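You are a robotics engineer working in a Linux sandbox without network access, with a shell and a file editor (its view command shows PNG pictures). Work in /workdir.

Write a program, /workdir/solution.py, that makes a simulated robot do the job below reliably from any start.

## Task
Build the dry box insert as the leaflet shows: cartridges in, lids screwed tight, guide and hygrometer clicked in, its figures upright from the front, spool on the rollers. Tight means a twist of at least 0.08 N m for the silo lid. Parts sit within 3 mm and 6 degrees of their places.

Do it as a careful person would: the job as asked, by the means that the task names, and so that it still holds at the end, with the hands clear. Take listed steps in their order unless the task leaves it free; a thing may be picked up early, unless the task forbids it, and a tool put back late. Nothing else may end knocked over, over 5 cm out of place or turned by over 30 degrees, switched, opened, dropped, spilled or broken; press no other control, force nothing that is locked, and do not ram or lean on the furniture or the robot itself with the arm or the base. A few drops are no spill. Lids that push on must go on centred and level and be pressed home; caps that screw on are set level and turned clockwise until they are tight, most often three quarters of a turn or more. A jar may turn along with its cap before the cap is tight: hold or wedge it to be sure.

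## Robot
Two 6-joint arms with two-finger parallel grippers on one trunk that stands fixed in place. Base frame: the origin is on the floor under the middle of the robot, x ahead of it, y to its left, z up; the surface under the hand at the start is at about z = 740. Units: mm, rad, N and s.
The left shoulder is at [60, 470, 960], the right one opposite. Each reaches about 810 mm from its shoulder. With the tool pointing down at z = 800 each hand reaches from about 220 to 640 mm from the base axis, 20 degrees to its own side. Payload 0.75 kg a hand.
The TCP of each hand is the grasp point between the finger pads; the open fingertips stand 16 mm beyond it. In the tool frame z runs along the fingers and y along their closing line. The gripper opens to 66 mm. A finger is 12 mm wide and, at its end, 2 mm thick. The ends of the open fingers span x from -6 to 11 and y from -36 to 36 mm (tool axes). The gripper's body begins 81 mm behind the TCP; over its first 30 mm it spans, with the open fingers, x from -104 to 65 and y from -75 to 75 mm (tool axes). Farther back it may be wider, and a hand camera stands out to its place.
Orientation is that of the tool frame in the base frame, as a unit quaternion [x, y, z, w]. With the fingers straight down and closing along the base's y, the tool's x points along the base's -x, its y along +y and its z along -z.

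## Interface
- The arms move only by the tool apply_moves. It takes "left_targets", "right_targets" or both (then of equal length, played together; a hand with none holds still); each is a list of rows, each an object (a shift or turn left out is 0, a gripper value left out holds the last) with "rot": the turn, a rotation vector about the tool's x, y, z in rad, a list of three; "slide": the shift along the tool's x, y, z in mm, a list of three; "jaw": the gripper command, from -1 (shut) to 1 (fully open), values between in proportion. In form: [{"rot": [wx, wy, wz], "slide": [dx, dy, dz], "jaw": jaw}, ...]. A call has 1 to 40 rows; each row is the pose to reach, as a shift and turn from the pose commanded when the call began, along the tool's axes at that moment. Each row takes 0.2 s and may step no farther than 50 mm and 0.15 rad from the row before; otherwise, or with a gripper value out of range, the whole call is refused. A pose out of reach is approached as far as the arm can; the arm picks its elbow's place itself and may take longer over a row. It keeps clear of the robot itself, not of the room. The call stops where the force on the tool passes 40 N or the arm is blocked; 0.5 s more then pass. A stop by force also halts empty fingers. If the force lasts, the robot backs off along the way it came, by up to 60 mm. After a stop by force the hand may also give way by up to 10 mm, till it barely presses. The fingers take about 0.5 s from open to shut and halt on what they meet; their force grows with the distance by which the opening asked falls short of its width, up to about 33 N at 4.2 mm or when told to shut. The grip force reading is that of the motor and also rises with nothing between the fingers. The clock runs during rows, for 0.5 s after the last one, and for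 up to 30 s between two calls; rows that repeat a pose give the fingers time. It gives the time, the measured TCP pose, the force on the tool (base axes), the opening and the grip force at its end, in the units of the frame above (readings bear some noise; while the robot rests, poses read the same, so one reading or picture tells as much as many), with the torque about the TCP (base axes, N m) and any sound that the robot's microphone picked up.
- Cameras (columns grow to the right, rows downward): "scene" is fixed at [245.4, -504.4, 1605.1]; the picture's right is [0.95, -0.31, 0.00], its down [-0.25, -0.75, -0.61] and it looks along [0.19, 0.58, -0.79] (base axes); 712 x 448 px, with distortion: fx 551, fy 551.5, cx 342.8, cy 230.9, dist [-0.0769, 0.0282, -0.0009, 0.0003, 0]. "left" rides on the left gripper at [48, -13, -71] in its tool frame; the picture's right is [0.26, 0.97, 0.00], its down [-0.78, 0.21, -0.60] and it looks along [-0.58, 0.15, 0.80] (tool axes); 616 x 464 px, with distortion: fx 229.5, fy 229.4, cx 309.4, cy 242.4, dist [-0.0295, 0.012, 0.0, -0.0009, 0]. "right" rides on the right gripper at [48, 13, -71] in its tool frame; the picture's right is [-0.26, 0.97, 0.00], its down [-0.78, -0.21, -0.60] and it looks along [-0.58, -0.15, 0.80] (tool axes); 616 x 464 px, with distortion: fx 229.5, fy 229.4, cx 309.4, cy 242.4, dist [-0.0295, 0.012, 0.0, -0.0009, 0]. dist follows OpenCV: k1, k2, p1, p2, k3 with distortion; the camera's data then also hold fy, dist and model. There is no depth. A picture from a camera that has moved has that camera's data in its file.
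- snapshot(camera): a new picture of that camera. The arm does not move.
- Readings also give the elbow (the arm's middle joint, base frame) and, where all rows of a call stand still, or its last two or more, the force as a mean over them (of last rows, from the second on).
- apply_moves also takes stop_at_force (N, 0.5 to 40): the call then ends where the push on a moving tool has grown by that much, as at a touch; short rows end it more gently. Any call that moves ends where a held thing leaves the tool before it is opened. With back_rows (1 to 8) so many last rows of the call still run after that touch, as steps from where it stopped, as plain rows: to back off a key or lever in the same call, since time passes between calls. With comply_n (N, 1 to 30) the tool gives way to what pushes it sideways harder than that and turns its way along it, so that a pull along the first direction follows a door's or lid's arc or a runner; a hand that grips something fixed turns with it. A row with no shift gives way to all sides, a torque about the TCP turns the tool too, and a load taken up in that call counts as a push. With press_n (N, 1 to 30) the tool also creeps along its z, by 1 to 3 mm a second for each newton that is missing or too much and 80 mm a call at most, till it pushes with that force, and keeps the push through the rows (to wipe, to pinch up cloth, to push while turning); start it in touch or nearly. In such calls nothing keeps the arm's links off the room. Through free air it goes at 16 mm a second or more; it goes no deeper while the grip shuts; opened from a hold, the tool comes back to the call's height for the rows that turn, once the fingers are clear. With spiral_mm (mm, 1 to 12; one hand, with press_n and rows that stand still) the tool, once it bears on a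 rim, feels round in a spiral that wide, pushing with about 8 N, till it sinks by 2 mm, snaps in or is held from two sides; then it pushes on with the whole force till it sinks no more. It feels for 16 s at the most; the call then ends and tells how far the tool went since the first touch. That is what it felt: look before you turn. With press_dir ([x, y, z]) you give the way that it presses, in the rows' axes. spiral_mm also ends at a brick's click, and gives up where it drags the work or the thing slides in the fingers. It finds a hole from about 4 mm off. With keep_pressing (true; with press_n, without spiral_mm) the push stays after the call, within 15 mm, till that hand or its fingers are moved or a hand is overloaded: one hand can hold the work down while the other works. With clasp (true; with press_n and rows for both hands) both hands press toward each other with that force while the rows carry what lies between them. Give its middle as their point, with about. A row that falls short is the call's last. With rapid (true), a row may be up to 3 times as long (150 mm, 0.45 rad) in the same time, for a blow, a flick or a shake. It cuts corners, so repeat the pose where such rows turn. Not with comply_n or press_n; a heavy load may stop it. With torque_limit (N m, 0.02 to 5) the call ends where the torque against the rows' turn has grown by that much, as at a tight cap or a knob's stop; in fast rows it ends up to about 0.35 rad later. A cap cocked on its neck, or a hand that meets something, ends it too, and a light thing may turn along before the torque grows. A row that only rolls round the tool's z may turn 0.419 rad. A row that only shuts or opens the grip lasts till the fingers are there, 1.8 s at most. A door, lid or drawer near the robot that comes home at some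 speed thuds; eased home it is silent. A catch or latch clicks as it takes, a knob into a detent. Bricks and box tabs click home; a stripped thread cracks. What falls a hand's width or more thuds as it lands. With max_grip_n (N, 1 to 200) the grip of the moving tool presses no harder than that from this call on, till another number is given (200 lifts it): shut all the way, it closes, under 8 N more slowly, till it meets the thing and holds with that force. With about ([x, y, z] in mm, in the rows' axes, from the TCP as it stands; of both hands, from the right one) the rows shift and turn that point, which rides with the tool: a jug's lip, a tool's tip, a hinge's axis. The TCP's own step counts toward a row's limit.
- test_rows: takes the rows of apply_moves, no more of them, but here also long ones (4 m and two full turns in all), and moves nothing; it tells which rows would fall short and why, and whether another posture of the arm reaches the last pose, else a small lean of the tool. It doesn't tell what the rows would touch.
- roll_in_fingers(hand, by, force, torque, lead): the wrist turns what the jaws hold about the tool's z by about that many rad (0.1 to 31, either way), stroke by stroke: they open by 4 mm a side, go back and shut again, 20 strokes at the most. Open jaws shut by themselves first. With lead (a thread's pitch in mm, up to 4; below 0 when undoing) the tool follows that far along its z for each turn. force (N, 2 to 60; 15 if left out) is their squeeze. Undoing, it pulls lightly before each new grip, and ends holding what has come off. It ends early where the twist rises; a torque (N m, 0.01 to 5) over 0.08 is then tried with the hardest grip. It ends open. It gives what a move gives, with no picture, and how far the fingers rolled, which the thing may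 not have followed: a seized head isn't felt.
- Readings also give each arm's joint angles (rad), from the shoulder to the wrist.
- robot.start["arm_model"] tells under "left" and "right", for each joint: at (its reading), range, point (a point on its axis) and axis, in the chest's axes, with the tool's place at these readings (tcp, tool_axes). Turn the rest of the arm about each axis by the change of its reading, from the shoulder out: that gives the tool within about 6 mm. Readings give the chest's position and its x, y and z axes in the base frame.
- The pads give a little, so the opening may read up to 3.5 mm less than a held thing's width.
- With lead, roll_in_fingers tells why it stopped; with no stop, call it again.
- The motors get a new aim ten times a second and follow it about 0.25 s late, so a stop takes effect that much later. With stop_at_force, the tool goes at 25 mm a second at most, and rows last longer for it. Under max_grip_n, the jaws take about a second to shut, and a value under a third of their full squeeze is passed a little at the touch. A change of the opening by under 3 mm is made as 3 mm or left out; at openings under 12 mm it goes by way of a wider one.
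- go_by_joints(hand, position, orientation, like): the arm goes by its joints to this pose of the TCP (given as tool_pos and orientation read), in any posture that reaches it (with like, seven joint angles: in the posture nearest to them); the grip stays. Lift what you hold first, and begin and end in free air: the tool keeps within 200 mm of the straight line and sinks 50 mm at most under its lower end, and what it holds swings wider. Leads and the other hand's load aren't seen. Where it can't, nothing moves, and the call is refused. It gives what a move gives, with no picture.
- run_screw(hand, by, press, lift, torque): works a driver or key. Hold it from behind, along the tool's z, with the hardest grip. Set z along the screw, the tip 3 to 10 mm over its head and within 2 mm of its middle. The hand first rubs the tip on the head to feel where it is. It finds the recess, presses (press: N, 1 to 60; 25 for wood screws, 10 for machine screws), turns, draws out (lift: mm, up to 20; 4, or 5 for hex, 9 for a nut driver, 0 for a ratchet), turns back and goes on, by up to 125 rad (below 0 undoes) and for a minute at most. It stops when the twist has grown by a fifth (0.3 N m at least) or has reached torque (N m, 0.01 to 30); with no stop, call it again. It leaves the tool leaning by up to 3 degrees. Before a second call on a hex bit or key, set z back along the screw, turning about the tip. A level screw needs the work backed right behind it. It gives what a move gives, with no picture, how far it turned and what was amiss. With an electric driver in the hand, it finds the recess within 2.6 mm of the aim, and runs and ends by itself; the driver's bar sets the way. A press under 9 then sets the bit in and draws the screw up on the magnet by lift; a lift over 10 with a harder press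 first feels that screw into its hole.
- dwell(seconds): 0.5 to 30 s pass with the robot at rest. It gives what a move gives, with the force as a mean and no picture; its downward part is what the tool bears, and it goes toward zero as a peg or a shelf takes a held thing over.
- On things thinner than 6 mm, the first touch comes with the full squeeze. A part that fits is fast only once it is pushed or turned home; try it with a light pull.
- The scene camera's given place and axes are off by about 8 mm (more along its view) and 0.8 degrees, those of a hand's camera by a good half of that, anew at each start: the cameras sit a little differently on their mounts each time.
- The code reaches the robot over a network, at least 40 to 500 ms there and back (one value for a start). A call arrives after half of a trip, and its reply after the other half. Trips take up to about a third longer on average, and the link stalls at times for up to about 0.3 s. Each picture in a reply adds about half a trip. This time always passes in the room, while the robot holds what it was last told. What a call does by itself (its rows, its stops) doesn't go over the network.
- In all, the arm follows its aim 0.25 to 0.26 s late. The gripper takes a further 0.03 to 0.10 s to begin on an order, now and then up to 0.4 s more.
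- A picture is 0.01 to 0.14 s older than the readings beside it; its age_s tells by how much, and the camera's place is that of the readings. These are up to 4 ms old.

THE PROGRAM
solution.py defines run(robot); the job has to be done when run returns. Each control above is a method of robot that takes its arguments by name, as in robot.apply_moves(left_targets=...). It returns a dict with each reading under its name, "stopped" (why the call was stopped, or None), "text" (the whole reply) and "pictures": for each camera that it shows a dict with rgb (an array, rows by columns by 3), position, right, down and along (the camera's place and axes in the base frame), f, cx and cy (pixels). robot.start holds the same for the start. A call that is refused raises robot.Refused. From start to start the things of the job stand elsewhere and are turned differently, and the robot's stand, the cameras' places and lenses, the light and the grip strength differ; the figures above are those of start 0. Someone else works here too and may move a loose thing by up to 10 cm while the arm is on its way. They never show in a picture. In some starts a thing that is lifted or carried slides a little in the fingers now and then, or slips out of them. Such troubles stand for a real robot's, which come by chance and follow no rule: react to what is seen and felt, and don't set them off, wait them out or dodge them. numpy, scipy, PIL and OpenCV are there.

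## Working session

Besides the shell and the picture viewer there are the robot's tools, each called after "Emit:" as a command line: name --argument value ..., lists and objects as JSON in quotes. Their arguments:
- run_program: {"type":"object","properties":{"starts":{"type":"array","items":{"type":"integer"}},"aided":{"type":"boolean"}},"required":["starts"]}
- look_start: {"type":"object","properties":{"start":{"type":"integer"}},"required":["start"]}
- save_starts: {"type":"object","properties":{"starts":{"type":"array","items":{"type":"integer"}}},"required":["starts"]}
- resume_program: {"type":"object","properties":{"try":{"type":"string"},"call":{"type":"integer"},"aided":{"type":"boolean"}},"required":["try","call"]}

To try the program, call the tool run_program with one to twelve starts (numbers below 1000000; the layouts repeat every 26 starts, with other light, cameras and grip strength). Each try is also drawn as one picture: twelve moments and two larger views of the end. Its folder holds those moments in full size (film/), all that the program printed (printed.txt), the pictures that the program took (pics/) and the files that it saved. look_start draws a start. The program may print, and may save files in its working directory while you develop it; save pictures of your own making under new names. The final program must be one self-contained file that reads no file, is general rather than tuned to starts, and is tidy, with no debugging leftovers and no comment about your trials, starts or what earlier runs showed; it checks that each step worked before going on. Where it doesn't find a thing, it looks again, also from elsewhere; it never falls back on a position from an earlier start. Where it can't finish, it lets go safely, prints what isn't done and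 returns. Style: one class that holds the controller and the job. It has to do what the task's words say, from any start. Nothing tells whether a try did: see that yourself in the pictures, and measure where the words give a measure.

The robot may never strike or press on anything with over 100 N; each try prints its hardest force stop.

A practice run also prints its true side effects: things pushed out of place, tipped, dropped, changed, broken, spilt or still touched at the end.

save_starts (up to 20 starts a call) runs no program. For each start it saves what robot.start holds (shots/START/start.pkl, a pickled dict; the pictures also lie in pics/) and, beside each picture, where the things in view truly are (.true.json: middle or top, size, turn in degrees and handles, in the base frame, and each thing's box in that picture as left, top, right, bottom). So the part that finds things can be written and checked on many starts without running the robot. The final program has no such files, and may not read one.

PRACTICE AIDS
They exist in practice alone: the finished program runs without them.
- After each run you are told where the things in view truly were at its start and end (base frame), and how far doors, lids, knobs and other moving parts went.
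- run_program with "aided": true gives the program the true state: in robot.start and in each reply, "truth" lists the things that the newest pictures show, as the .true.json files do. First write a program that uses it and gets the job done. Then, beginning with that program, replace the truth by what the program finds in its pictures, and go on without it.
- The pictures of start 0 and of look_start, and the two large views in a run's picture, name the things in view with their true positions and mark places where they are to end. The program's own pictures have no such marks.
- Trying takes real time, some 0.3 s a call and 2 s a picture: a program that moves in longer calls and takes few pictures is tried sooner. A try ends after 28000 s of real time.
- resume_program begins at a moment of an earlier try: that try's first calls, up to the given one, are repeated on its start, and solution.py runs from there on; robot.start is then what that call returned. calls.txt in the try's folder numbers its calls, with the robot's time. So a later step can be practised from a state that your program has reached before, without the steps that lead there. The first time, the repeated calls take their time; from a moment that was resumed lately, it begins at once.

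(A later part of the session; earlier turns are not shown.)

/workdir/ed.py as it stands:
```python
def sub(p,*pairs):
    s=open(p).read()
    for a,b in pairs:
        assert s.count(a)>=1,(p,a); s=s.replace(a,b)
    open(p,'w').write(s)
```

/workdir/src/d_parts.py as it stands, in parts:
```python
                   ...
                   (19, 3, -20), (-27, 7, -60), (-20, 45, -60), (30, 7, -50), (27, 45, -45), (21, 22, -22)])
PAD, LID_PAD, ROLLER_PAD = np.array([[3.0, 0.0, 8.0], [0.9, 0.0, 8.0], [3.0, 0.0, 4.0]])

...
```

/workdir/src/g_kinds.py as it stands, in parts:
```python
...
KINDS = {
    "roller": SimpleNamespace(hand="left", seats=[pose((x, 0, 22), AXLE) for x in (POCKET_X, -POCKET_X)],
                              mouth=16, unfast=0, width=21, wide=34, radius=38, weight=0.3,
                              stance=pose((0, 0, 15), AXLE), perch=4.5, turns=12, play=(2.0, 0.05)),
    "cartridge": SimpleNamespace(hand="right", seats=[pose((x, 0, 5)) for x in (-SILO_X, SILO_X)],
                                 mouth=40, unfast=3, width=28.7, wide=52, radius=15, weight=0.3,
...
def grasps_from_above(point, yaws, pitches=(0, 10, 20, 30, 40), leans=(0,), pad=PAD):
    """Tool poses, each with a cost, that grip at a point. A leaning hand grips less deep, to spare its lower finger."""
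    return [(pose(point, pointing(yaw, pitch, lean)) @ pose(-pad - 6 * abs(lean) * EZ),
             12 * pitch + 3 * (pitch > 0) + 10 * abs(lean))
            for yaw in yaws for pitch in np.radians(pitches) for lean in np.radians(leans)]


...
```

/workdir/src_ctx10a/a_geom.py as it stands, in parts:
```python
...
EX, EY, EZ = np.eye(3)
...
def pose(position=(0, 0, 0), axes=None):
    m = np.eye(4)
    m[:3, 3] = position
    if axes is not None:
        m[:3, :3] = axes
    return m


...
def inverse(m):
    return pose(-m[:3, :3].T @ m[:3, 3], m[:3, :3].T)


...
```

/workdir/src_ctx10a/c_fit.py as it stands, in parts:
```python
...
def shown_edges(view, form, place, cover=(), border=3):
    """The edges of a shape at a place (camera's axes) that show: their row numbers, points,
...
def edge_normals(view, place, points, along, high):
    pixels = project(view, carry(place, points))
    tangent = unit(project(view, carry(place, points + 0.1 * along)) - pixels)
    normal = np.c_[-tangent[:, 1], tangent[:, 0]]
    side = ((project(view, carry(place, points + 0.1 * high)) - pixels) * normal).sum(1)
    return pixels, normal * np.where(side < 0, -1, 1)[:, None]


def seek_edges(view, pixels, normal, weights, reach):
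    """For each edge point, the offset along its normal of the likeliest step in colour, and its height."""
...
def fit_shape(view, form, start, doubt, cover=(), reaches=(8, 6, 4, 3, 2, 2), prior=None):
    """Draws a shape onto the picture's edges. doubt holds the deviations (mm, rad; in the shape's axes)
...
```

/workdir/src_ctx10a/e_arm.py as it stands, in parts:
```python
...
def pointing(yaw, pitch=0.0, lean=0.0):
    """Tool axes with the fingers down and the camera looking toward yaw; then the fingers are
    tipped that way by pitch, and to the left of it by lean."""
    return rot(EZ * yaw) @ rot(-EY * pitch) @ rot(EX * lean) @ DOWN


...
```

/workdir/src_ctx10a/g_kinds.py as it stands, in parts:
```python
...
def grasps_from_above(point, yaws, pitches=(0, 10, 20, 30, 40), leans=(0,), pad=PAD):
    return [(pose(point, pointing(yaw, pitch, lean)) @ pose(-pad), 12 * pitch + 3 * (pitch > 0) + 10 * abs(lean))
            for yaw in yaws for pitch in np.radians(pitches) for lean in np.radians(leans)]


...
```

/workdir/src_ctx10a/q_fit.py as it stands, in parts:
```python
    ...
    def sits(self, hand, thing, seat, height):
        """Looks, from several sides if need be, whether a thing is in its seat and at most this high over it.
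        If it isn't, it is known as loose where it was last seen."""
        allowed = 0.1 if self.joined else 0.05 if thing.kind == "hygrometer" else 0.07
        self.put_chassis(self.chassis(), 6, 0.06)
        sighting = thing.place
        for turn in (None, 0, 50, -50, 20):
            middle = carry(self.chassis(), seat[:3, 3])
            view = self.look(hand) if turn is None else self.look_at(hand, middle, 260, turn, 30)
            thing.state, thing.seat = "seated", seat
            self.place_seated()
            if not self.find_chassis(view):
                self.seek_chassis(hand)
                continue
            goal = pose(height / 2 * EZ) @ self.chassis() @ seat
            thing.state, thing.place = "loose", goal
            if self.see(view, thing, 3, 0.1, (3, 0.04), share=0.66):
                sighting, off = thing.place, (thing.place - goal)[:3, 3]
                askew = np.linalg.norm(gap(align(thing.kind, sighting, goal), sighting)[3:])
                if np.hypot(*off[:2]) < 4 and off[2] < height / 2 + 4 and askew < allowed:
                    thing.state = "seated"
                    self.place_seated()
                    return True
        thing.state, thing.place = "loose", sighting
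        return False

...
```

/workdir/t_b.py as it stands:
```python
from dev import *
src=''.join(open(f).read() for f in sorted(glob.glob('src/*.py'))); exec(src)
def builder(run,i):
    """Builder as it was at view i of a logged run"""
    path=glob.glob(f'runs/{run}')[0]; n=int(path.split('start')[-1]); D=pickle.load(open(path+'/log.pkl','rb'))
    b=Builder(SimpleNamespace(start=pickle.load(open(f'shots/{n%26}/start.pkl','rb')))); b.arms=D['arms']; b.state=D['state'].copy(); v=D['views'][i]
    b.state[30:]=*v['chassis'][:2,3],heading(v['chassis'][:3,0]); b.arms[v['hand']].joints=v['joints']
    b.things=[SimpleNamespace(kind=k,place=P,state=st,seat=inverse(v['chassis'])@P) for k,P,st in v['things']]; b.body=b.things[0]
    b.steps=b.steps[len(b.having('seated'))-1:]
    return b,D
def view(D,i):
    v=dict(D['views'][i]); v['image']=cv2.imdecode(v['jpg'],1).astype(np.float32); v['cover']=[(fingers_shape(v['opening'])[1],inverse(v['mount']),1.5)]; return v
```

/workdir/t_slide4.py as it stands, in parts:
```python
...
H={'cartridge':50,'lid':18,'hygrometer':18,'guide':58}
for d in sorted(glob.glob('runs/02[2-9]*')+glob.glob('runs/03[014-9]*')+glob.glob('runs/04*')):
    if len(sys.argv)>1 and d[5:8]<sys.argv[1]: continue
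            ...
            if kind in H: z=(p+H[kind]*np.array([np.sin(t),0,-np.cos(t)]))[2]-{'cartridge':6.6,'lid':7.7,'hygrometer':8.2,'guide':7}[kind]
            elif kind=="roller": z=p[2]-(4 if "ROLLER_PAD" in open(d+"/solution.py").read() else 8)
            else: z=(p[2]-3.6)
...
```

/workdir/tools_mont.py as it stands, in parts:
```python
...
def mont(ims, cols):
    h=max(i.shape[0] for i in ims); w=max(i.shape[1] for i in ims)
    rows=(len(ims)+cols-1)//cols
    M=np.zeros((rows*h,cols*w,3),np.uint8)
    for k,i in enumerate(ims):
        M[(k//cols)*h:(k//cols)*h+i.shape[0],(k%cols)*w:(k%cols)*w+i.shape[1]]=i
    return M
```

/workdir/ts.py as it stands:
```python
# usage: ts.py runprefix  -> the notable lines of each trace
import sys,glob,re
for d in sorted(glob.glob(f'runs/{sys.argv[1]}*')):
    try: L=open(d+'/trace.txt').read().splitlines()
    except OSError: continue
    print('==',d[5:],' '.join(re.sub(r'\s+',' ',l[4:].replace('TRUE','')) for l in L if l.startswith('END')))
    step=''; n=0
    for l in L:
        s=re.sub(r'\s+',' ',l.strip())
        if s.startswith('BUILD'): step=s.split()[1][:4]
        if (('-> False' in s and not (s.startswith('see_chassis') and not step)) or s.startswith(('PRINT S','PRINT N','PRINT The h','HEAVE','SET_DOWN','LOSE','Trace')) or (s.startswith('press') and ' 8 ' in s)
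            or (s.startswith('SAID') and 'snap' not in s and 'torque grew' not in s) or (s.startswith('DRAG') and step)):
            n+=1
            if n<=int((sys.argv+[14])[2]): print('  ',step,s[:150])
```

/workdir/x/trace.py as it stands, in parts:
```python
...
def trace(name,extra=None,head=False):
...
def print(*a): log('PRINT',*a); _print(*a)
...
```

```bash
cd /workdir && python3 - <<'E'
from ed import sub
sub('src/g_kinds.py',('''    """Tool poses, each with a cost, that grip at a point. A leaning hand grips less deep, to spare its lower finger."""
    return [(pose(point, pointing(yaw, pitch, lean)) @ pose(-pad - 6 * abs(lean) * EZ),
             12 * pitch + 3 * (pitch > 0) + 10 * abs(lean))
''','''    return [(pose(point, pointing(yaw, pitch, lean)) @ pose(-pad), 12 * pitch + 3 * (pitch > 0) + 10 * abs(lean))
'''))
sub('src/d_parts.py',('[3.0, 0.0, 4.0]','[3.0, 0.0, 5.0]'))
E
sed -i 's/(4 if "ROLLER_PAD"/(5 if "ROLLER_PAD"/' t_slide4.py; python3 build.py && python3 t_lint.py; python3 build.py x/trace.py
```

```text
1901 lines
unused def run
unused def __init__
2001 lines
```

Emit:
run_program --starts '[168,173,174,175,176,177,178,179,180,181,182,183]' --aided true

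```text
start 168: the program ran to its end; ended at 767 s after 327 calls; force stops 0; side effects: none; picture: runs/040_start168/film.png
truly, at the start (base frame, mm): insert chassis middle [536.0, -56.0, 762.0], turned 176.0 degrees; spool roller middle [400.0, 168.0, 760.0], turned 24.0 degrees; spool roller middle [422.0, 117.0, 760.0], turned 24.0 degrees; desiccant cartridge middle [565.0, -177.0, 767.0], turned -63.0 degrees; desiccant cartridge middle [443.0, -298.0, 767.0], turned 63.0 degrees; sample spool middle [612.0, 237.0, 815.0], turned -53.0 degrees; silo lid middle [539.0, -264.0, 754.0], turned 78.0 degrees; silo lid middle [625.0, -383.0, 754.0], turned -116.0 degrees; hygrometer middle [635.0, -196.0, 750.0], turned -91.0 degrees; filament guide middle [378.0, 215.0, 785.0], turned -66.0 degrees; roller rest middle [402.0, 162.0, 750.0], turned -66.0 degrees
truly, at the end (base frame, mm): insert chassis middle [330.0, -48.0, 762.0], turned -36.0 degrees; spool roller middle [328.0, -13.0, 762.0], turned -126.0 degrees; spool roller middle [394.0, -60.0, 762.0], turned -126.0 degrees; sample spool middle [361.0, -36.0, 832.0], turned 144.0 degrees; silo lid middle [281.0, 22.0, 790.0], turned -148.0 degrees; silo lid middle [441.0, -95.0, 790.0], turned 168.0 degrees; filament guide middle [243.0, 49.0, 786.0], turned -35.0 degrees; roller rest middle [401.0, 165.0, 750.0], turned -65.0 degrees
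The insert is built.

start 173: the program ran to its end; ended at 677 s after 350 calls; force stops 0; side effects: none; picture: runs/040_start173/film.png
truly, at the start (base frame, mm): insert chassis middle [548.0, -5.0, 762.0], turned 26.0 degrees; spool roller middle [382.0, 238.0, 760.0], turned 7.0 degrees; spool roller middle [389.0, 183.0, 760.0], turned 7.0 degrees; desiccant cartridge middle [433.0, -218.0, 767.0], turned -80.0 degrees; desiccant cartridge middle [505.0, -231.0, 767.0], turned -3.0 degrees; sample spool middle [622.0, 211.0, 815.0], turned -71.0 degrees; silo lid middle [601.0, -224.0, 754.0], turned -164.0 degrees; silo lid middle [477.0, -323.0, 754.0], turned -125.0 degrees; hygrometer middle [729.0, -242.0, 750.0], turned 153.0 degrees; filament guide middle [376.0, 289.0, 785.0], turned -83.0 degrees; roller rest middle [383.0, 232.0, 750.0], turned -83.0 degrees; spool chock middle [622.0, 211.0, 752.0], turned -71.0 degrees
truly, at the end (base frame, mm): insert chassis middle [337.0, -76.0, 762.0], turned -33.0 degrees; spool roller middle [333.0, -41.0, 762.0], turned -123.0 degrees; spool roller middle [401.0, -86.0, 762.0], turned -123.0 degrees; sample spool middle [367.0, -64.0, 832.0], turned 147.0 degrees; silo lid middle [450.0, -118.0, 790.0], turned -165.0 degrees; silo lid middle [284.0, -10.0, 790.0], turned 40.0 degrees; filament guide middle [245.0, 16.0, 786.0], turned -34.0 degrees; roller rest middle [382.0, 234.0, 750.0], turned -83.0 degrees
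The insert is built.

start 174: the program ran to its end; ended at 649 s after 328 calls; force stops 0; side effects: none; picture: runs/040_start174/film.png
truly, at the start (base frame, mm): insert chassis middle [519.0, 17.0, 762.0], turned -33.0 degrees; spool roller middle [422.0, 260.0, 760.0], turned -7.0 degrees; spool roller middle [416.0, 206.0, 760.0], turned -7.0 degrees; desiccant cartridge middle [443.0, -200.0, 767.0], turned -54.0 degrees; desiccant cartridge middle [408.0, -269.0, 767.0], turned -96.0 degrees; sample spool middle [597.0, 342.0, 815.0], turned -121.0 degrees; silo lid middle [542.0, -164.0, 754.0], turned -108.0 degrees; silo lid middle [511.0, -321.0, 754.0], turned -86.0 degrees; hygrometer middle [704.0, -242.0, 750.0], turned -25.0 degrees; filament guide middle [428.0, 312.0, 785.0], turned -97.0 degrees; roller rest middle [422.0, 254.0, 750.0], turned -97.0 degrees
truly, at the end (base frame, mm): insert chassis middle [341.0, -27.0, 762.0], turned -31.0 degrees; spool roller middle [336.0, 8.0, 762.0], turned -121.0 degrees; spool roller middle [406.0, -33.0, 762.0], turned -121.0 degrees; sample spool middle [370.0, -14.0, 832.0], turned 150.0 degrees; silo lid middle [456.0, -63.0, 790.0], turned 162.0 degrees; silo lid middle [285.0, 37.0, 790.0], turned 80.0 degrees; hygrometer middle [336.0, -72.0, 755.0], turned -30.0 degrees; filament guide middle [245.0, 61.0, 786.0], turned -29.0 degrees; roller rest middle [422.0, 258.0, 750.0], turned -97.0 degrees; spool chock middle [595.0, 343.0, 752.0], turned -120.0 degrees
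The insert is built.

start 175: the program ran to its end; ended at 646 s after 308 calls; force stops 0; side effects: none; picture: runs/040_start175/film.png
truly, at the start (base frame, mm): insert chassis middle [537.0, -69.0, 762.0], turned -19.0 degrees; spool roller middle [503.0, 162.0, 760.0], turned -31.0 degrees; spool roller middle [475.0, 115.0, 760.0], turned -31.0 degrees; desiccant cartridge middle [466.0, -247.0, 767.0], turned -110.0 degrees; desiccant cartridge middle [363.0, -281.0, 767.0], turned -14.0 degrees; sample spool middle [676.0, 208.0, 815.0], turned -89.0 degrees; silo lid middle [554.0, -266.0, 754.0], turned -66.0 degrees; silo lid middle [561.0, -407.0, 754.0], turned 82.0 degrees; hygrometer middle [669.0, -232.0, 750.0], turned -163.0 degrees; filament guide middle [531.0, 207.0, 785.0], turned -121.0 degrees; roller rest middle [500.0, 157.0, 750.0], turned -121.0 degrees
truly, at the end (base frame, mm): insert chassis middle [349.0, -28.0, 762.0], turned -40.0 degrees; spool roller middle [349.0, 6.0, 762.0], turned -130.0 degrees; spool roller middle [411.0, -46.0, 762.0], turned -130.0 degrees; sample spool middle [380.0, -20.0, 832.0], turned 140.0 degrees; silo lid middle [305.0, 45.0, 790.0], turned 57.0 degrees; silo lid middle [456.0, -83.0, 790.0], turned 12.0 degrees; hygrometer middle [336.0, -71.0, 755.0], turned -40.0 degrees; filament guide middle [269.0, 75.0, 786.0], turned -40.0 degrees
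The insert is built.

start 176: the program ran to its end; ended at 675 s after 308 calls; force stops 0; side effects: none; picture: runs/040_start176/film.png
truly, at the start (base frame, mm): insert chassis middle [531.0, -55.0, 762.0], turned -16.0 degrees; spool roller middle [440.0, 318.0, 760.0], turned 36.0 degrees; spool roller middle [472.0, 273.0, 760.0], turned 36.0 degrees; desiccant cartridge middle [449.0, -213.0, 767.0], turned -72.0 degrees; desiccant cartridge middle [451.0, -274.0, 767.0], turned -83.0 degrees; sample spool middle [626.0, 330.0, 815.0], turned -74.0 degrees; silo lid middle [579.0, -220.0, 754.0], turned -69.0 degrees; silo lid middle [567.0, -297.0, 754.0], turned -56.0 degrees; hygrometer middle [668.0, -241.0, 750.0], turned -47.0 degrees; filament guide middle [409.0, 360.0, 785.0], turned -54.0 degrees; roller rest middle [443.0, 313.0, 750.0], turned -54.0 degrees
truly, at the end (base frame, mm): insert chassis middle [342.0, -32.0, 762.0], turned -27.0 degrees; spool roller middle [335.0, 3.0, 762.0], turned -117.0 degrees; spool roller middle [407.0, -34.0, 762.0], turned -117.0 degrees; sample spool middle [370.0, -17.0, 832.0], turned 153.0 degrees; silo lid middle [459.0, -61.0, 790.0], turned -162.0 degrees; silo lid middle [282.0, 29.0, 790.0], turned 107.0 degrees; hygrometer middle [340.0, -77.0, 755.0], turned -27.0 degrees; filament guide middle [240.0, 50.0, 786.0], turned -27.0 degrees; roller rest middle [440.0, 316.0, 750.0], turned -54.0 degrees
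The insert is built.

start 177: the program ran to its end; ended at 698 s after 357 calls; force stops 0; side effects: none; picture: runs/040_start177/film.png
truly, at the start (base frame, mm): insert chassis middle [360.0, -64.0, 762.0], turned 19.0 degrees; spool roller middle [536.0, 227.0, 760.0], turned -2.0 degrees; spool roller middle [531.0, 151.0, 757.0], turned -78.0 degrees; desiccant cartridge middle [620.0, -170.0, 767.0], turned -93.0 degrees; desiccant cartridge middle [371.0, -261.0, 767.0], turned -48.0 degrees; sample spool middle [673.0, 118.0, 815.0], turned -68.0 degrees; silo lid middle [464.0, -277.0, 754.0], turned 104.0 degrees; silo lid middle [609.0, -436.0, 754.0], turned -83.0 degrees; hygrometer middle [692.0, -231.0, 750.0], turned 55.0 degrees; filament guide middle [538.0, 279.0, 785.0], turned -92.0 degrees; roller rest middle [536.0, 221.0, 750.0], turned -92.0 degrees
truly, at the end (base frame, mm): insert chassis middle [354.0, -67.0, 762.0], turned -10.0 degrees; spool roller middle [338.0, -37.0, 762.0], turned 80.0 degrees; spool roller middle [417.0, -51.0, 762.0], turned 80.0 degrees; sample spool middle [673.0, 118.0, 815.0], turned -68.0 degrees; silo lid middle [280.0, -26.0, 790.0], turned -90.0 degrees; silo lid middle [475.0, -62.0, 790.0], turned -129.0 degrees; hygrometer middle [365.0, -111.0, 755.0], turned -11.0 degrees; filament guide middle [234.0, -18.0, 786.0], turned -10.0 degrees; roller rest middle [533.0, 220.0, 750.0], turned -93.0 degrees
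Setback: the guide isn't in its seat.
Setback: the guide isn't in its seat.
Setback: the guide isn't in its seat.
Setback: the guide isn't in its seat.
Setback: the guide isn't in its seat.
Setback: the guide isn't in its seat.
Not done: guide, spool.

start 178: the program ran to its end; ended at 680 s after 316 calls; force stops 0; side effects: none; picture: runs/040_start178/film.png
truly, at the start (base frame, mm): insert chassis middle [404.0, -72.0, 762.0], turned -99.0 degrees; spool roller middle [462.0, 193.0, 760.0], turned 12.0 degrees; spool roller middle [473.0, 139.0, 760.0], turned 12.0 degrees; desiccant cartridge middle [542.0, -210.0, 767.0], turned -107.0 degrees; desiccant cartridge middle [378.0, -295.0, 767.0], turned -67.0 degrees; sample spool middle [597.0, 77.0, 815.0], turned -116.0 degrees; silo lid middle [454.0, -297.0, 754.0], turned -73.0 degrees; silo lid middle [600.0, -332.0, 754.0], turned -128.0 degrees; hygrometer middle [617.0, -203.0, 750.0], turned -50.0 degrees; filament guide middle [451.0, 244.0, 785.0], turned -78.0 degrees; roller rest middle [463.0, 188.0, 750.0], turned -78.0 degrees; spool chock middle [597.0, 77.0, 752.0], turned -116.0 degrees
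truly, at the end (base frame, mm): insert chassis middle [326.0, -30.0, 762.0], turned -41.0 degrees; spool roller middle [328.0, 5.0, 762.0], turned -131.0 degrees; spool roller middle [389.0, -48.0, 762.0], turned -131.0 degrees; sample spool middle [358.0, -21.0, 832.0], turned 139.0 degrees; silo lid middle [432.0, -87.0, 790.0], turned -166.0 degrees; silo lid middle [284.0, 44.0, 790.0], turned 22.0 degrees; hygrometer middle [313.0, -73.0, 755.0], turned -41.0 degrees; roller rest middle [462.0, 189.0, 750.0], turned -78.0 degrees
The insert is built.

start 179: the program ran to its end; ended at 708 s after 337 calls; force stops 0; side effects: none; picture: runs/040_start179/film.png
truly, at the start (base frame, mm): insert chassis middle [538.0, 52.0, 762.0], turned -179.0 degrees; spool roller middle [471.0, 323.0, 760.0], turned -6.0 degrees; spool roller middle [465.0, 269.0, 760.0], turned -6.0 degrees; desiccant cartridge middle [527.0, -93.0, 767.0], turned -108.0 degrees; desiccant cartridge middle [346.0, -156.0, 767.0], turned -163.0 degrees; sample spool middle [599.0, 284.0, 815.0], turned -118.0 degrees; silo lid middle [528.0, -172.0, 754.0], turned 89.0 degrees; silo lid middle [527.0, -318.0, 754.0], turned 98.0 degrees; hygrometer middle [665.0, -243.0, 750.0], turned -51.0 degrees; filament guide middle [477.0, 375.0, 785.0], turned -96.0 degrees; roller rest middle [470.0, 318.0, 750.0], turned -96.0 degrees; spool chock middle [599.0, 284.0, 752.0], turned -118.0 degrees
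truly, at the end (base frame, mm): insert chassis middle [331.0, -29.0, 762.0], turned -42.0 degrees; spool roller middle [393.0, -49.0, 762.0], turned -132.0 degrees; sample spool middle [363.0, -22.0, 832.0], turned 138.0 degrees; silo lid middle [436.0, -88.0, 790.0], turned 13.0 degrees; hygrometer middle [317.0, -72.0, 755.0], turned -42.0 degrees; roller rest middle [470.0, 317.0, 750.0], turned -96.0 degrees; spool chock middle [597.0, 285.0, 752.0], turned -118.0 degrees
The insert is built.

start 180: the program ran to its end; ended at 672 s after 326 calls; force stops 0; side effects: none; picture: runs/040_start180/film.png
truly, at the start (base frame, mm): insert chassis middle [443.0, 46.0, 762.0], turned 147.0 degrees; spool roller middle [466.0, 392.0, 760.0], turned 3.0 degrees; spool roller middle [482.0, 321.0, 757.0], turned -78.0 degrees; desiccant cartridge middle [469.0, -155.0, 767.0], turned -68.0 degrees; desiccant cartridge middle [405.0, -200.0, 767.0], turned 170.0 degrees; sample spool middle [575.0, 327.0, 815.0], turned -90.0 degrees; silo lid middle [562.0, -141.0, 754.0], turned -83.0 degrees; silo lid middle [533.0, -229.0, 754.0], turned -166.0 degrees; hygrometer middle [668.0, -197.0, 750.0], turned -159.0 degrees; filament guide middle [463.0, 444.0, 785.0], turned -87.0 degrees; roller rest middle [466.0, 386.0, 750.0], turned -87.0 degrees; spool chock middle [575.0, 327.0, 752.0], turned -90.0 degrees
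truly, at the end (base frame, mm): insert chassis middle [327.0, -20.0, 762.0], turned -40.0 degrees; spool roller middle [390.0, -37.0, 762.0], turned -130.0 degrees; spool roller middle [328.0, 14.0, 762.0], turned 50.0 degrees; sample spool middle [359.0, -11.0, 832.0], turned 140.0 degrees; silo lid middle [435.0, -75.0, 790.0], turned -84.0 degrees; silo lid middle [283.0, 52.0, 790.0], turned -37.0 degrees; hygrometer middle [316.0, -64.0, 755.0], turned -40.0 degrees; filament guide middle [247.0, 82.0, 786.0], turned -40.0 degrees; roller rest middle [466.0, 385.0, 750.0], turned -86.0 degrees; spool chock middle [575.0, 327.0, 752.0], turned -89.0 degrees
The insert is built.

start 181: the program ran to its end; ended at 666 s after 355 calls; force stops 0; side effects: none; picture: runs/040_start181/film.png
truly, at the start (base frame, mm): insert chassis middle [512.0, -13.0, 762.0], turned 6.0 degrees; spool roller middle [344.0, 182.0, 760.0], turned 15.0 degrees; spool roller middle [358.0, 129.0, 760.0], turned 15.0 degrees; desiccant cartridge middle [451.0, -132.0, 767.0], turned -93.0 degrees; desiccant cartridge middle [380.0, -257.0, 767.0], turned -129.0 degrees; sample spool middle [589.0, 312.0, 815.0], turned -110.0 degrees; silo lid middle [582.0, -172.0, 754.0], turned -99.0 degrees; silo lid middle [510.0, -228.0, 754.0], turned -82.0 degrees; hygrometer middle [664.0, -210.0, 750.0], turned -26.0 degrees; filament guide middle [330.0, 232.0, 785.0], turned -75.0 degrees; roller rest middle [345.0, 176.0, 750.0], turned -75.0 degrees; spool chock middle [589.0, 312.0, 752.0], turned -110.0 degrees
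truly, at the end (base frame, mm): insert chassis middle [340.0, -44.0, 762.0], turned -30.0 degrees; spool roller middle [335.0, -9.0, 762.0], turned -120.0 degrees; spool roller middle [405.0, -51.0, 762.0], turned -120.0 degrees; sample spool middle [370.0, -30.0, 832.0], turned 150.0 degrees; silo lid middle [455.0, -80.0, 790.0], turned -100.0 degrees; silo lid middle [285.0, 20.0, 790.0], turned 59.0 degrees; filament guide middle [244.0, 44.0, 786.0], turned -30.0 degrees; roller rest middle [344.0, 179.0, 750.0], turned -75.0 degrees; spool chock middle [590.0, 312.0, 752.0], turned -110.0 degrees
The insert is built.

start 182: the program ran to its end; ended at 638 s after 325 calls; force stops 0; side effects: none; picture: runs/040_start182/film.png
truly, at the start (base frame, mm): insert chassis middle [383.0, -19.0, 762.0], turned 171.0 degrees; spool roller middle [487.0, 314.0, 760.0], turned -3.0 degrees; spool roller middle [487.0, 246.0, 759.0], turned 135.0 degrees; desiccant cartridge middle [605.0, -23.0, 767.0], turned 155.0 degrees; desiccant cartridge middle [373.0, -190.0, 767.0], turned -77.0 degrees; sample spool middle [617.0, 385.0, 815.0], turned -112.0 degrees; silo lid middle [506.0, -173.0, 754.0], turned -112.0 degrees; silo lid middle [622.0, -282.0, 754.0], turned -86.0 degrees; hygrometer middle [653.0, -200.0, 750.0], turned -33.0 degrees; filament guide middle [490.0, 366.0, 785.0], turned -93.0 degrees; roller rest middle [487.0, 308.0, 750.0], turned -93.0 degrees
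truly, at the end (base frame, mm): insert chassis middle [326.0, -35.0, 762.0], turned -44.0 degrees; spool roller middle [329.0, 0.0, 762.0], turned -134.0 degrees; spool roller middle [388.0, -56.0, 762.0], turned 46.0 degrees; sample spool middle [359.0, -28.0, 832.0], turned 136.0 degrees; silo lid middle [287.0, 40.0, 790.0], turned 21.0 degrees; silo lid middle [430.0, -96.0, 790.0], turned -72.0 degrees; roller rest middle [486.0, 310.0, 750.0], turned -93.0 degrees; spool chock middle [616.0, 385.0, 752.0], turned -112.0 degrees
The insert is built.

start 183: the program ran to its end; ended at 653 s after 319 calls; force stops 0; side effects: none; picture: runs/040_start183/film.png
truly, at the start (base frame, mm): insert chassis middle [468.0, -37.0, 762.0], turned 22.0 degrees; spool roller middle [516.0, 236.0, 760.0], turned 26.0 degrees; spool roller middle [540.0, 186.0, 760.0], turned 26.0 degrees; desiccant cartridge middle [500.0, -205.0, 767.0], turned -91.0 degrees; desiccant cartridge middle [525.0, -304.0, 767.0], turned -123.0 degrees; sample spool middle [673.0, 336.0, 815.0], turned -94.0 degrees; silo lid middle [561.0, -199.0, 754.0], turned 100.0 degrees; silo lid middle [600.0, -334.0, 754.0], turned 61.0 degrees; hygrometer middle [715.0, -229.0, 750.0], turned -83.0 degrees; filament guide middle [494.0, 283.0, 785.0], turned -64.0 degrees; roller rest middle [519.0, 230.0, 750.0], turned -64.0 degrees
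truly, at the end (base frame, mm): insert chassis middle [335.0, -31.0, 762.0], turned -39.0 degrees; spool roller middle [334.0, 4.0, 762.0], turned -129.0 degrees; spool roller middle [397.0, -47.0, 762.0], turned -129.0 degrees; sample spool middle [366.0, -22.0, 832.0], turned 141.0 degrees; silo lid middle [443.0, -84.0, 790.0], turned 11.0 degrees; silo lid middle [289.0, 40.0, 790.0], turned -151.0 degrees; hygrometer middle [323.0, -75.0, 755.0], turned -38.0 degrees; filament guide middle [252.0, 70.0, 786.0], turned -39.0 degrees; roller rest middle [518.0, 232.0, 750.0], turned -65.0 degrees
The insert is built.
```

```bash
cd /workdir; python3 t_slide4.py 040; python3 ts.py 040 6 | grep -v "^==" | cut -c1-140 | head -30; sed 's/  */ /g' runs/040_start177/trace.txt | sed -n '/BUILD guide/,$p' | cut -c1-150 | head -48
```

```text
040_start173 ['4:cartridge 4.9']
040_start175 ['2:roller 4.6']
040_start177 ['7:hygrometer 3.8']
040_start180 ['2:roller 5.3']
040_start182 ['1:roller 4.1']
   lid tighten -> False roll -1.51 F[ 4. 8. 12.]
   hygr lower right [ 0. -68. 5.] 1 -> False [0.7 1.3 5.5] F[ -9. -11. 12.]
   hygr SAID the right tool went since the first touch: [-0.1, 0.4, -3.5]
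   hygr press right 8 -> None [ -0. -67. 7.] F[-1. -3. 10.]
   lid see_chassis v52 -> False 0.10/50 [0. 0. 0.]
   lid see_chassis v52 [ 33. -8. 235.] -> False 0.67/388 [0. 0. 0.]
   lid DRAG right [97. 2. 44.] 37 .. #178 t359
   lid SET_DOWN right #199 t391
   hygr SET_DOWN right #256 t524
   lid tighten -> False roll -1.51 F[11. 11. 3.]
   guid lower left [-146. 0. 5.] 3 -> False [ 0.5 -1. 9.2] F[ 1. -0. 17.]
   guid SAID the left tool went since the first touch: [-1.6, 4.0, -8.4] | stopped in row 6 (left hand): it sank and bears again, or is held
   guid press left 8 -> None [-147. 1. 6.] F[ 2. -2. 10.]
   lid SAID the right tool went since the first touch: [2.5, -1.4, -3.7]
   lid press right 8 -> None [100. 1. 39.] F[ 0. -0. 10.]
   guid lower left [-146. 0. 5.] 5 -> False [ 0.7 -0.9 10.1] F[-2. 2. 10.]
   guid SAID the left tool went since the first touch: [0.5, 0.3, -9.1] | stopped in row 6 (left hand): it sank and bears again, or is held 
   guid press left 8 -> None [-145. -0. 6.] F[-1. 2. 9.]
   guid lower left [-146. 0. 5.] 5 -> False [ 1. -1.1 11.5] F[ 1. -0. 16.]
   guid SAID the left tool went since the first touch: [-1.1, 2.0, -9.4] | stopped in row 6 (left hand): it sank and bears again, or is held
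   guid press left 8 -> None [-146. 0. 7.] F[0. 0. 9.]
   hygr lower right [ 0. -68. 5.] 1 -> False [1.1 2.4 6.6] F[ -8. -10. 12.]
   hygr SAID the right tool went since the first touch: [-1.0, -1.6, -5.1] | stopped in row 6 (right hand): it sank and bears again, or is h
   hygr press right 8 -> None [ -0. -67. 6.] F[-4. -5. 10.]
   guid see v76 guide@[234. -19. 746.] 3 0.10 (3 0.04) -> False 0.52/37 [-146. 0. 6.] TRUTH [234.0, -18.0, 786.0] tilt 0
   guid see v77 guide@[233. -19. 746.] 3 0.10 (3 0.04) -> False 0.56/39 [-146. 0. 6.] TRUTH [234.0, -18.0, 786.0] tilt 0
   guid see v78 guide@[233. -19. 746.] 3 0.10 (3 0.04) -> False 0.59/40 [-146. 0. 6.] TRUTH [234.0, -18.0, 786.0] tilt 0
   cart see v41 cartridge@[533. -96. 741.] -> False 0.03/3 TRUTH [605.0, -65.0, 767.0] tilt 0
   cart LOSE right cartridge@[533. -96. 741.] #121 t260
   cart lose -> False
BUILD guide [-146. 0. 5.] #253 t563
 PICK left guide@[535. 280. 743.] [534. 275. 809.] #253 t563
 see v71 guide@[535. 280. 743.] -> True 0.67/29 
 see v72 guide@[536. 278. 743.] -> True 0.67/47 
 see v73 guide@[536. 278. 743.] 2.00 0.03 -> True 0.70/60 
 pick -> True open 18.7 pitch 10
 HOVER left [-146. 0. 5.] #264 t582
 see_load v74 -> True 0.77/62 [-6.6 0.1 64.7] tilt 10.9
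 see_chassis v74 -> True 0.47/82 [ 0. 0.5 -0.1]
 see_load v75 -> True 0.51/41 [-6.7 0.1 64.1] tilt 11.2
 see_chassis v75 -> True 0.49/70 [0. 0.1 0. ]
 lower left [-146. 0. 5.] 5 -> True [-0.1 0.1 4.5] F[ 2. -3. 2.]
 lower left [-146. 0. 5.] 3 -> True [-0.1 0.4 2.6] F[ 0. -1. 3.]
 SAID heard: snap
 press left 14 -> None [-145. -1. 5.] F[-0. 2. 14.]
 click left -> None True F[-0. 2. 14.]
 SITS left guide@[233. -19. 745.] [-146. 0. 5.] 3 #274 t602
 see_chassis v76 -> True 0.54/99 [ 1. -0. -0.1]
 see v76 guide@[234. -19. 746.] 3 0.10 (3 0.04) -> False 0.52/37 [-146. 0. 6.] TRUTH [234.0, -18.0, 786.0] tilt 0
 see_chassis v77 -> True 0.66/248 [-0.4 0. 0.2]
 see v77 guide@[233. -19. 746.] 3 0.10 (3 0.04) -> False 0.56/39 [-146. 0. 6.] TRUTH [234.0, -18.0, 786.0] tilt 0
 see_chassis v78 -> True 0.65/237 [-0.2 0. 0. ]
 see v78 guide@[233. -19. 746.] 3 0.10 (3 0.04) -> False 0.59/40 [-146. 0. 6.] TRUTH [234.0, -18.0, 786.0] tilt 0
 see_chassis v79 -> True 0.75/327 [-0.2 0. 0. ]
 see v79 guide@[233. -19. 746.] 3 0.10 (3 0.04) -> False 0.52/39 [-146. 0. 6.] TRUTH [234.0, -18.0, 786.0] tilt 0
 see_chassis v80 -> True 0.65/242 [-0. -0. 0.]
 see v80 guide@[233. -19. 746.] 3 0.10 (3 0.04) -> False 0.58/41 [-146. 0. 6.] TRUTH [234.0, -18.0, 786.0] tilt 0
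 sits -> False TRUE[-145.2 0.4 5. ] y-0 t0
PRINT Setback: the guide isn't in its seat.
RECOVER #284 t616
BUILD guide [-146. 0. 5.] #288 t621
 SITS left guide@[233. -19. 745.] [-146. 0. 5.] 3 #288 t621
 see_chassis v81 -> True 0.68/261 [-0.1 -0.1 -0. ]
 see v81 guide@[233. -19. 746.] 3 0.10 (3 0.04) -> False 0.56/52 [-146. -0. 6.] TRUTH [234.0, -18.0, 786.0] tilt 0
 see_chassis v82 -> True 0.66/253 [0. 0. 0.]
 see v82 guide@[233. -19. 746.] 3 0.10 (3 0.04) -> False 0.55/52 [-146. 0. 6.] TRUTH [234.0, -18.0, 786.0] tilt 0
 see_chassis v83 -> True 0.67/253 [-0.2 0.2 0. ]
 see v83 guide@[233. -19. 746.] 3 0.10 (3 0.04) -> False 0.49/47 [-146. 0. 6.] TRUTH [234.0, -18.0, 786.0] tilt 0
 see_chassis v84 -> True 0.75/324 [-0. 0. 0.]
 see v84 guide@[233. -19. 746.] 3 0.10 (3 0.04) -> False 0.64/59 [-146. 0. 6.] TRUTH [234.0, -18.0, 786.0] tilt 0
 see_chassis v85 -> True 0.67/259 [-0. -0. 0.]
 see v85 guide@[233. -19. 746.] 3 0.10 (3 0.04) -> False 0.49/47 [-146. 0. 6.] TRUTH [234.0, -18.0, 786.0] tilt 0
 sits -> False TRUE[-145.2 0.4 5. ] y-0 t0
PRINT Setback: the guide isn't in its seat.
RECOVER #297 t630
BUILD guide [-146. 0. 5.] #301 t635
 SITS left guide@[233. -19. 745.] [-146. 0. 5.] 3 #301 t635
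 see_chassis v86 -> True 0.65/265 [ 0. -0.1 -0. ]
```

```bash
cd /workdir && cat > t_g4.py <<'E'
from t_b import *
run=sys.argv[1]; ims=[]
for i in map(int,sys.argv[2:]):
    b,D=builder(run,i); v=view(D,i); G=[t for t in b.things if t.kind=='guide'][0]
    P=inverse(v['cam'])@v['chassis']@KINDS['guide'].seats[0]; f=b.forms['guide']
    fit=fit_shape(v,f,P,[3,3,3,.04,.04,.1],(),(5,4,3,2,2)); P=fit['place']
    _,pts,al,hi,w=shown_edges(v,f,P); px,n=edge_normals(v,P,pts,al,hi); off,h=seek_edges(v,px,n,w,2); ok=(abs(off)<1)&(h>2)
    x,y=px.mean(0).astype(int); R=45; k=4
    im=cv2.copyMakeBorder(cv2.imdecode(v['jpg'],1)[...,::-1].copy(),R,R,R,R,0); im=cv2.resize(im[y:y+2*R,x:x+2*R],None,fx=k,fy=k,interpolation=cv2.INTER_CUBIC)
    im=np.clip(255*(im/255)**0.7,0,255).astype(np.uint8)
    for q,o,hh in zip(px,ok,h):
        u=(q-(x-R,y-R)+0.5)*k-0.5; cv2.circle(im,(int(round(u[0])),int(round(u[1]))),1,(255,255,255) if o else (0,0,255) if hh>2 else (255,0,255),-1)
    ims.append(im); print(i,fit['share'])
cv2.imwrite('v/a.png',mont(ims,3))
E
python3 t_g4.py 040_start177 76 77 78 79 80 84; grep -h "see v.* guide.*(3 0.04)" runs/03[0-9]*/trace.txt runs/040*/trace.txt | sed 's/  */ /g' | grep -oE "(True|False) [0-9.]+/" | awk '{print $1, int(substr($2,1,4)*20)/20}' | sort | uniq -c
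```

```text
76 0.6056338028169014
77 0.6197183098591549
78 0.6764705882352942
79 0.64
80 0.6338028169014085
84 0.7032967032967034
      2 False 0
      1 False 0.1
      1 False 0.15
      1 False 0.25
      6 False 0.45
     13 False 0.5
      7 False 0.55
      5 False 0.6
      2 False 0.65
      7 True 0.7
     32 True 0.75
     28 True 0.8
      4 True 0.85
      4 True 0.9
```

View /workdir/v/a.png

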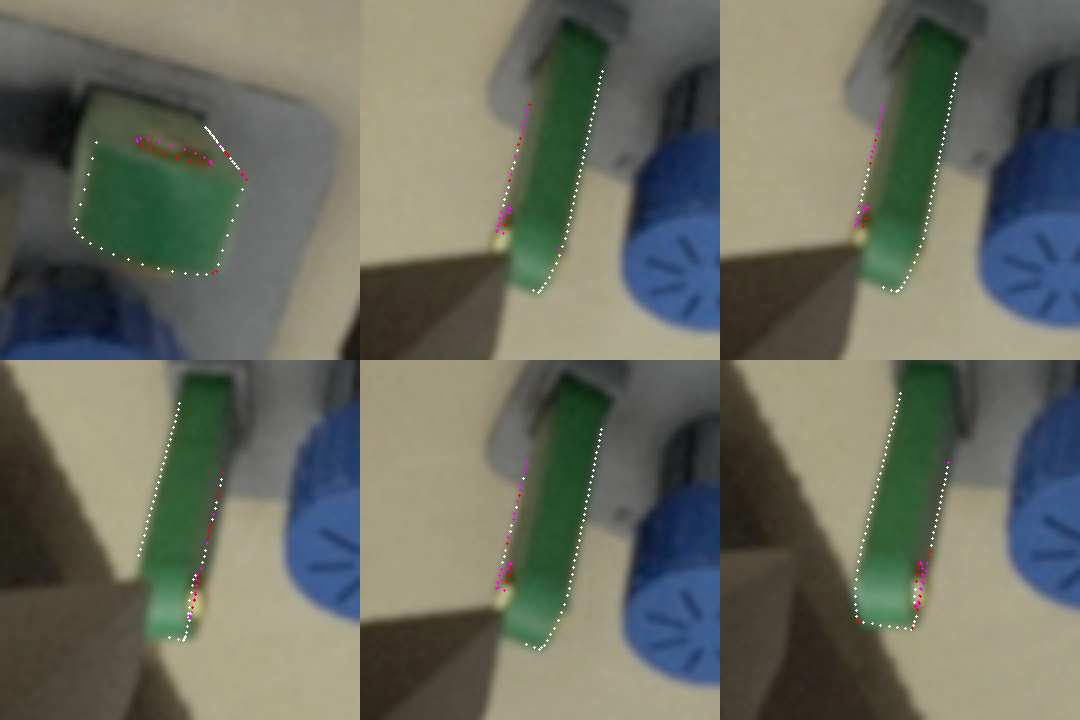

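```bash
cd /workdir && cat > t_sits.py <<'E'
import glob,re,collections,numpy as np
ok=collections.defaultdict(list); bad=collections.defaultdict(list)
for d in sorted(glob.glob('runs/02[89]*')+glob.glob('runs/03*')+glob.glob('runs/04*')+glob.glob('runs/05*')):
    try: L=open(d+'/trace.txt').read().splitlines()
    except OSError: continue
    cur=None
    for l in L:
        s=re.sub(r'\s+',' ',l.strip())
        m=re.match(r'SITS \w+ (\w+)@\[.*?\] \[(.*?)\] (\S+)',s)
        if m: cur=[m[1],np.array(m[2].split(),float),float(m[3]),[]]
        m=re.match(r'see v\d+ .*\(3 0.04\) -> \w+ ([0-9.]+)/(\d+)',s)
        if m and cur: cur[3].append(float(m[1]))
        if s.startswith('sits ->') and cur:
            T=[(np.array(a.split(),float),int(t)) for a,t in re.findall(r'TRUE\[(.*?)\] y\S+ t(\d+)',s)]
            there=any(np.linalg.norm((p-cur[1])[:2])<4 and abs(p[2]-cur[1][2])<cur[2]+3 for p,t in T)
            res=s.split()[2]=='True'
            if there or (res and not T): ok[cur[0]].append((cur[3],res,d[5:]))
            else: bad[cur[0]].append((max(cur[3],default=0),res,d[9:], [ (p-cur[1]).round().tolist() for p,t in T if np.linalg.norm((p-cur[1])[:2])<25]))
            cur=None
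for k in ok:
    last=np.array([o[0][-1] for o in ok[k] if o[1] and o[0]]); first=np.array([o[0][0] for o in ok[k] if o[0]])
    print(k,len(ok[k]),'first pct',np.percentile(first,[0,2,10,50]).round(2),'views',collections.Counter(len(o[0]) for o in ok[k]))
    print('   many',[(o[2],o[0],o[1]) for o in ok[k] if len(o[0])>2][:4])
    print('   absent',sorted(bad[k],key=lambda o:-o[0])[:5])
E
python3 t_sits.py | cut -c1-420
```

```text
roller 240 first pct [0.71 0.72 0.75 0.86] views Counter({1: 240})
   many []
   absent [(0.84, False, 'start141', [[-0.0, -0.0, 6.0]]), (0.43, False, 'start144', [[0.0, 21.0, 9.0]])]
cartridge 215 first pct [0.76 0.84 0.86 0.9 ] views Counter({1: 215})
   many []
   absent [(0.46, False, 'start144', []), (0.46, False, 'start154', []), (0.45, False, 'start153', []), (0.44, False, 'start161', []), (0.4, False, 'start160', [])]
lid 404 first pct [0.69 0.73 0.77 0.84] views Counter({1: 404})
   many []
   absent []
hygrometer 203 first pct [0.69 0.72 0.74 0.81] views Counter({1: 200, 5: 3})
   many [('028_start79', [0.83, 0.86, 0.87, 0.85, 0.89], False), ('034_start134', [0.89, 0.84, 0.85, 0.86, 0.87], False), ('036_start149', [0.89, 0.86, 0.87, 0.92, 0.86], True)]
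   absent [(0.76, False, 'start148', [[5.0, -1.0, -1.0]])]
guide 99 first pct [0.47 0.52 0.72 0.79] views Counter({1: 90, 5: 6, 2: 3})
   many [('040_start177', [0.52, 0.56, 0.59, 0.52, 0.58], False), ('040_start177', [0.56, 0.55, 0.49, 0.64, 0.49], False), ('040_start177', [0.57, 0.53, 0.54, 0.58, 0.48], False), ('040_start177', [0.48, 0.54, 0.54, 0.63, 0.52], False)]
   absent [(0.25, False, 'start156', [])]
spool 91 first pct [0.8  0.81 0.83 0.86] views Counter({1: 91})
   many []
   absent []
```

```bash
cd /workdir && python3 - <<'E'
from ed import sub
sub('src/q_fit.py',('''        allowed = 0.1 if self.joined else 0.05 if thing.kind == "hygrometer" else 0.07
''','''        share, allowed = (0.42, 0.1) if self.joined else (0.58, 0.05 if thing.kind == "hygrometer" else 0.07)
'''),('(3, 0.04), share=0.66)','(3, 0.04), share)'))
E
sed -i 's/(3 0.04\\) ->/(3 0.04\\).*? ->/' t_sits.py; sed -i "s/glob.glob('runs\/04\*'))/glob.glob('runs\/0[4-9]*'))/" t_slide4.py; python3 build.py x/trace.py
```

```text
2001 lines
```

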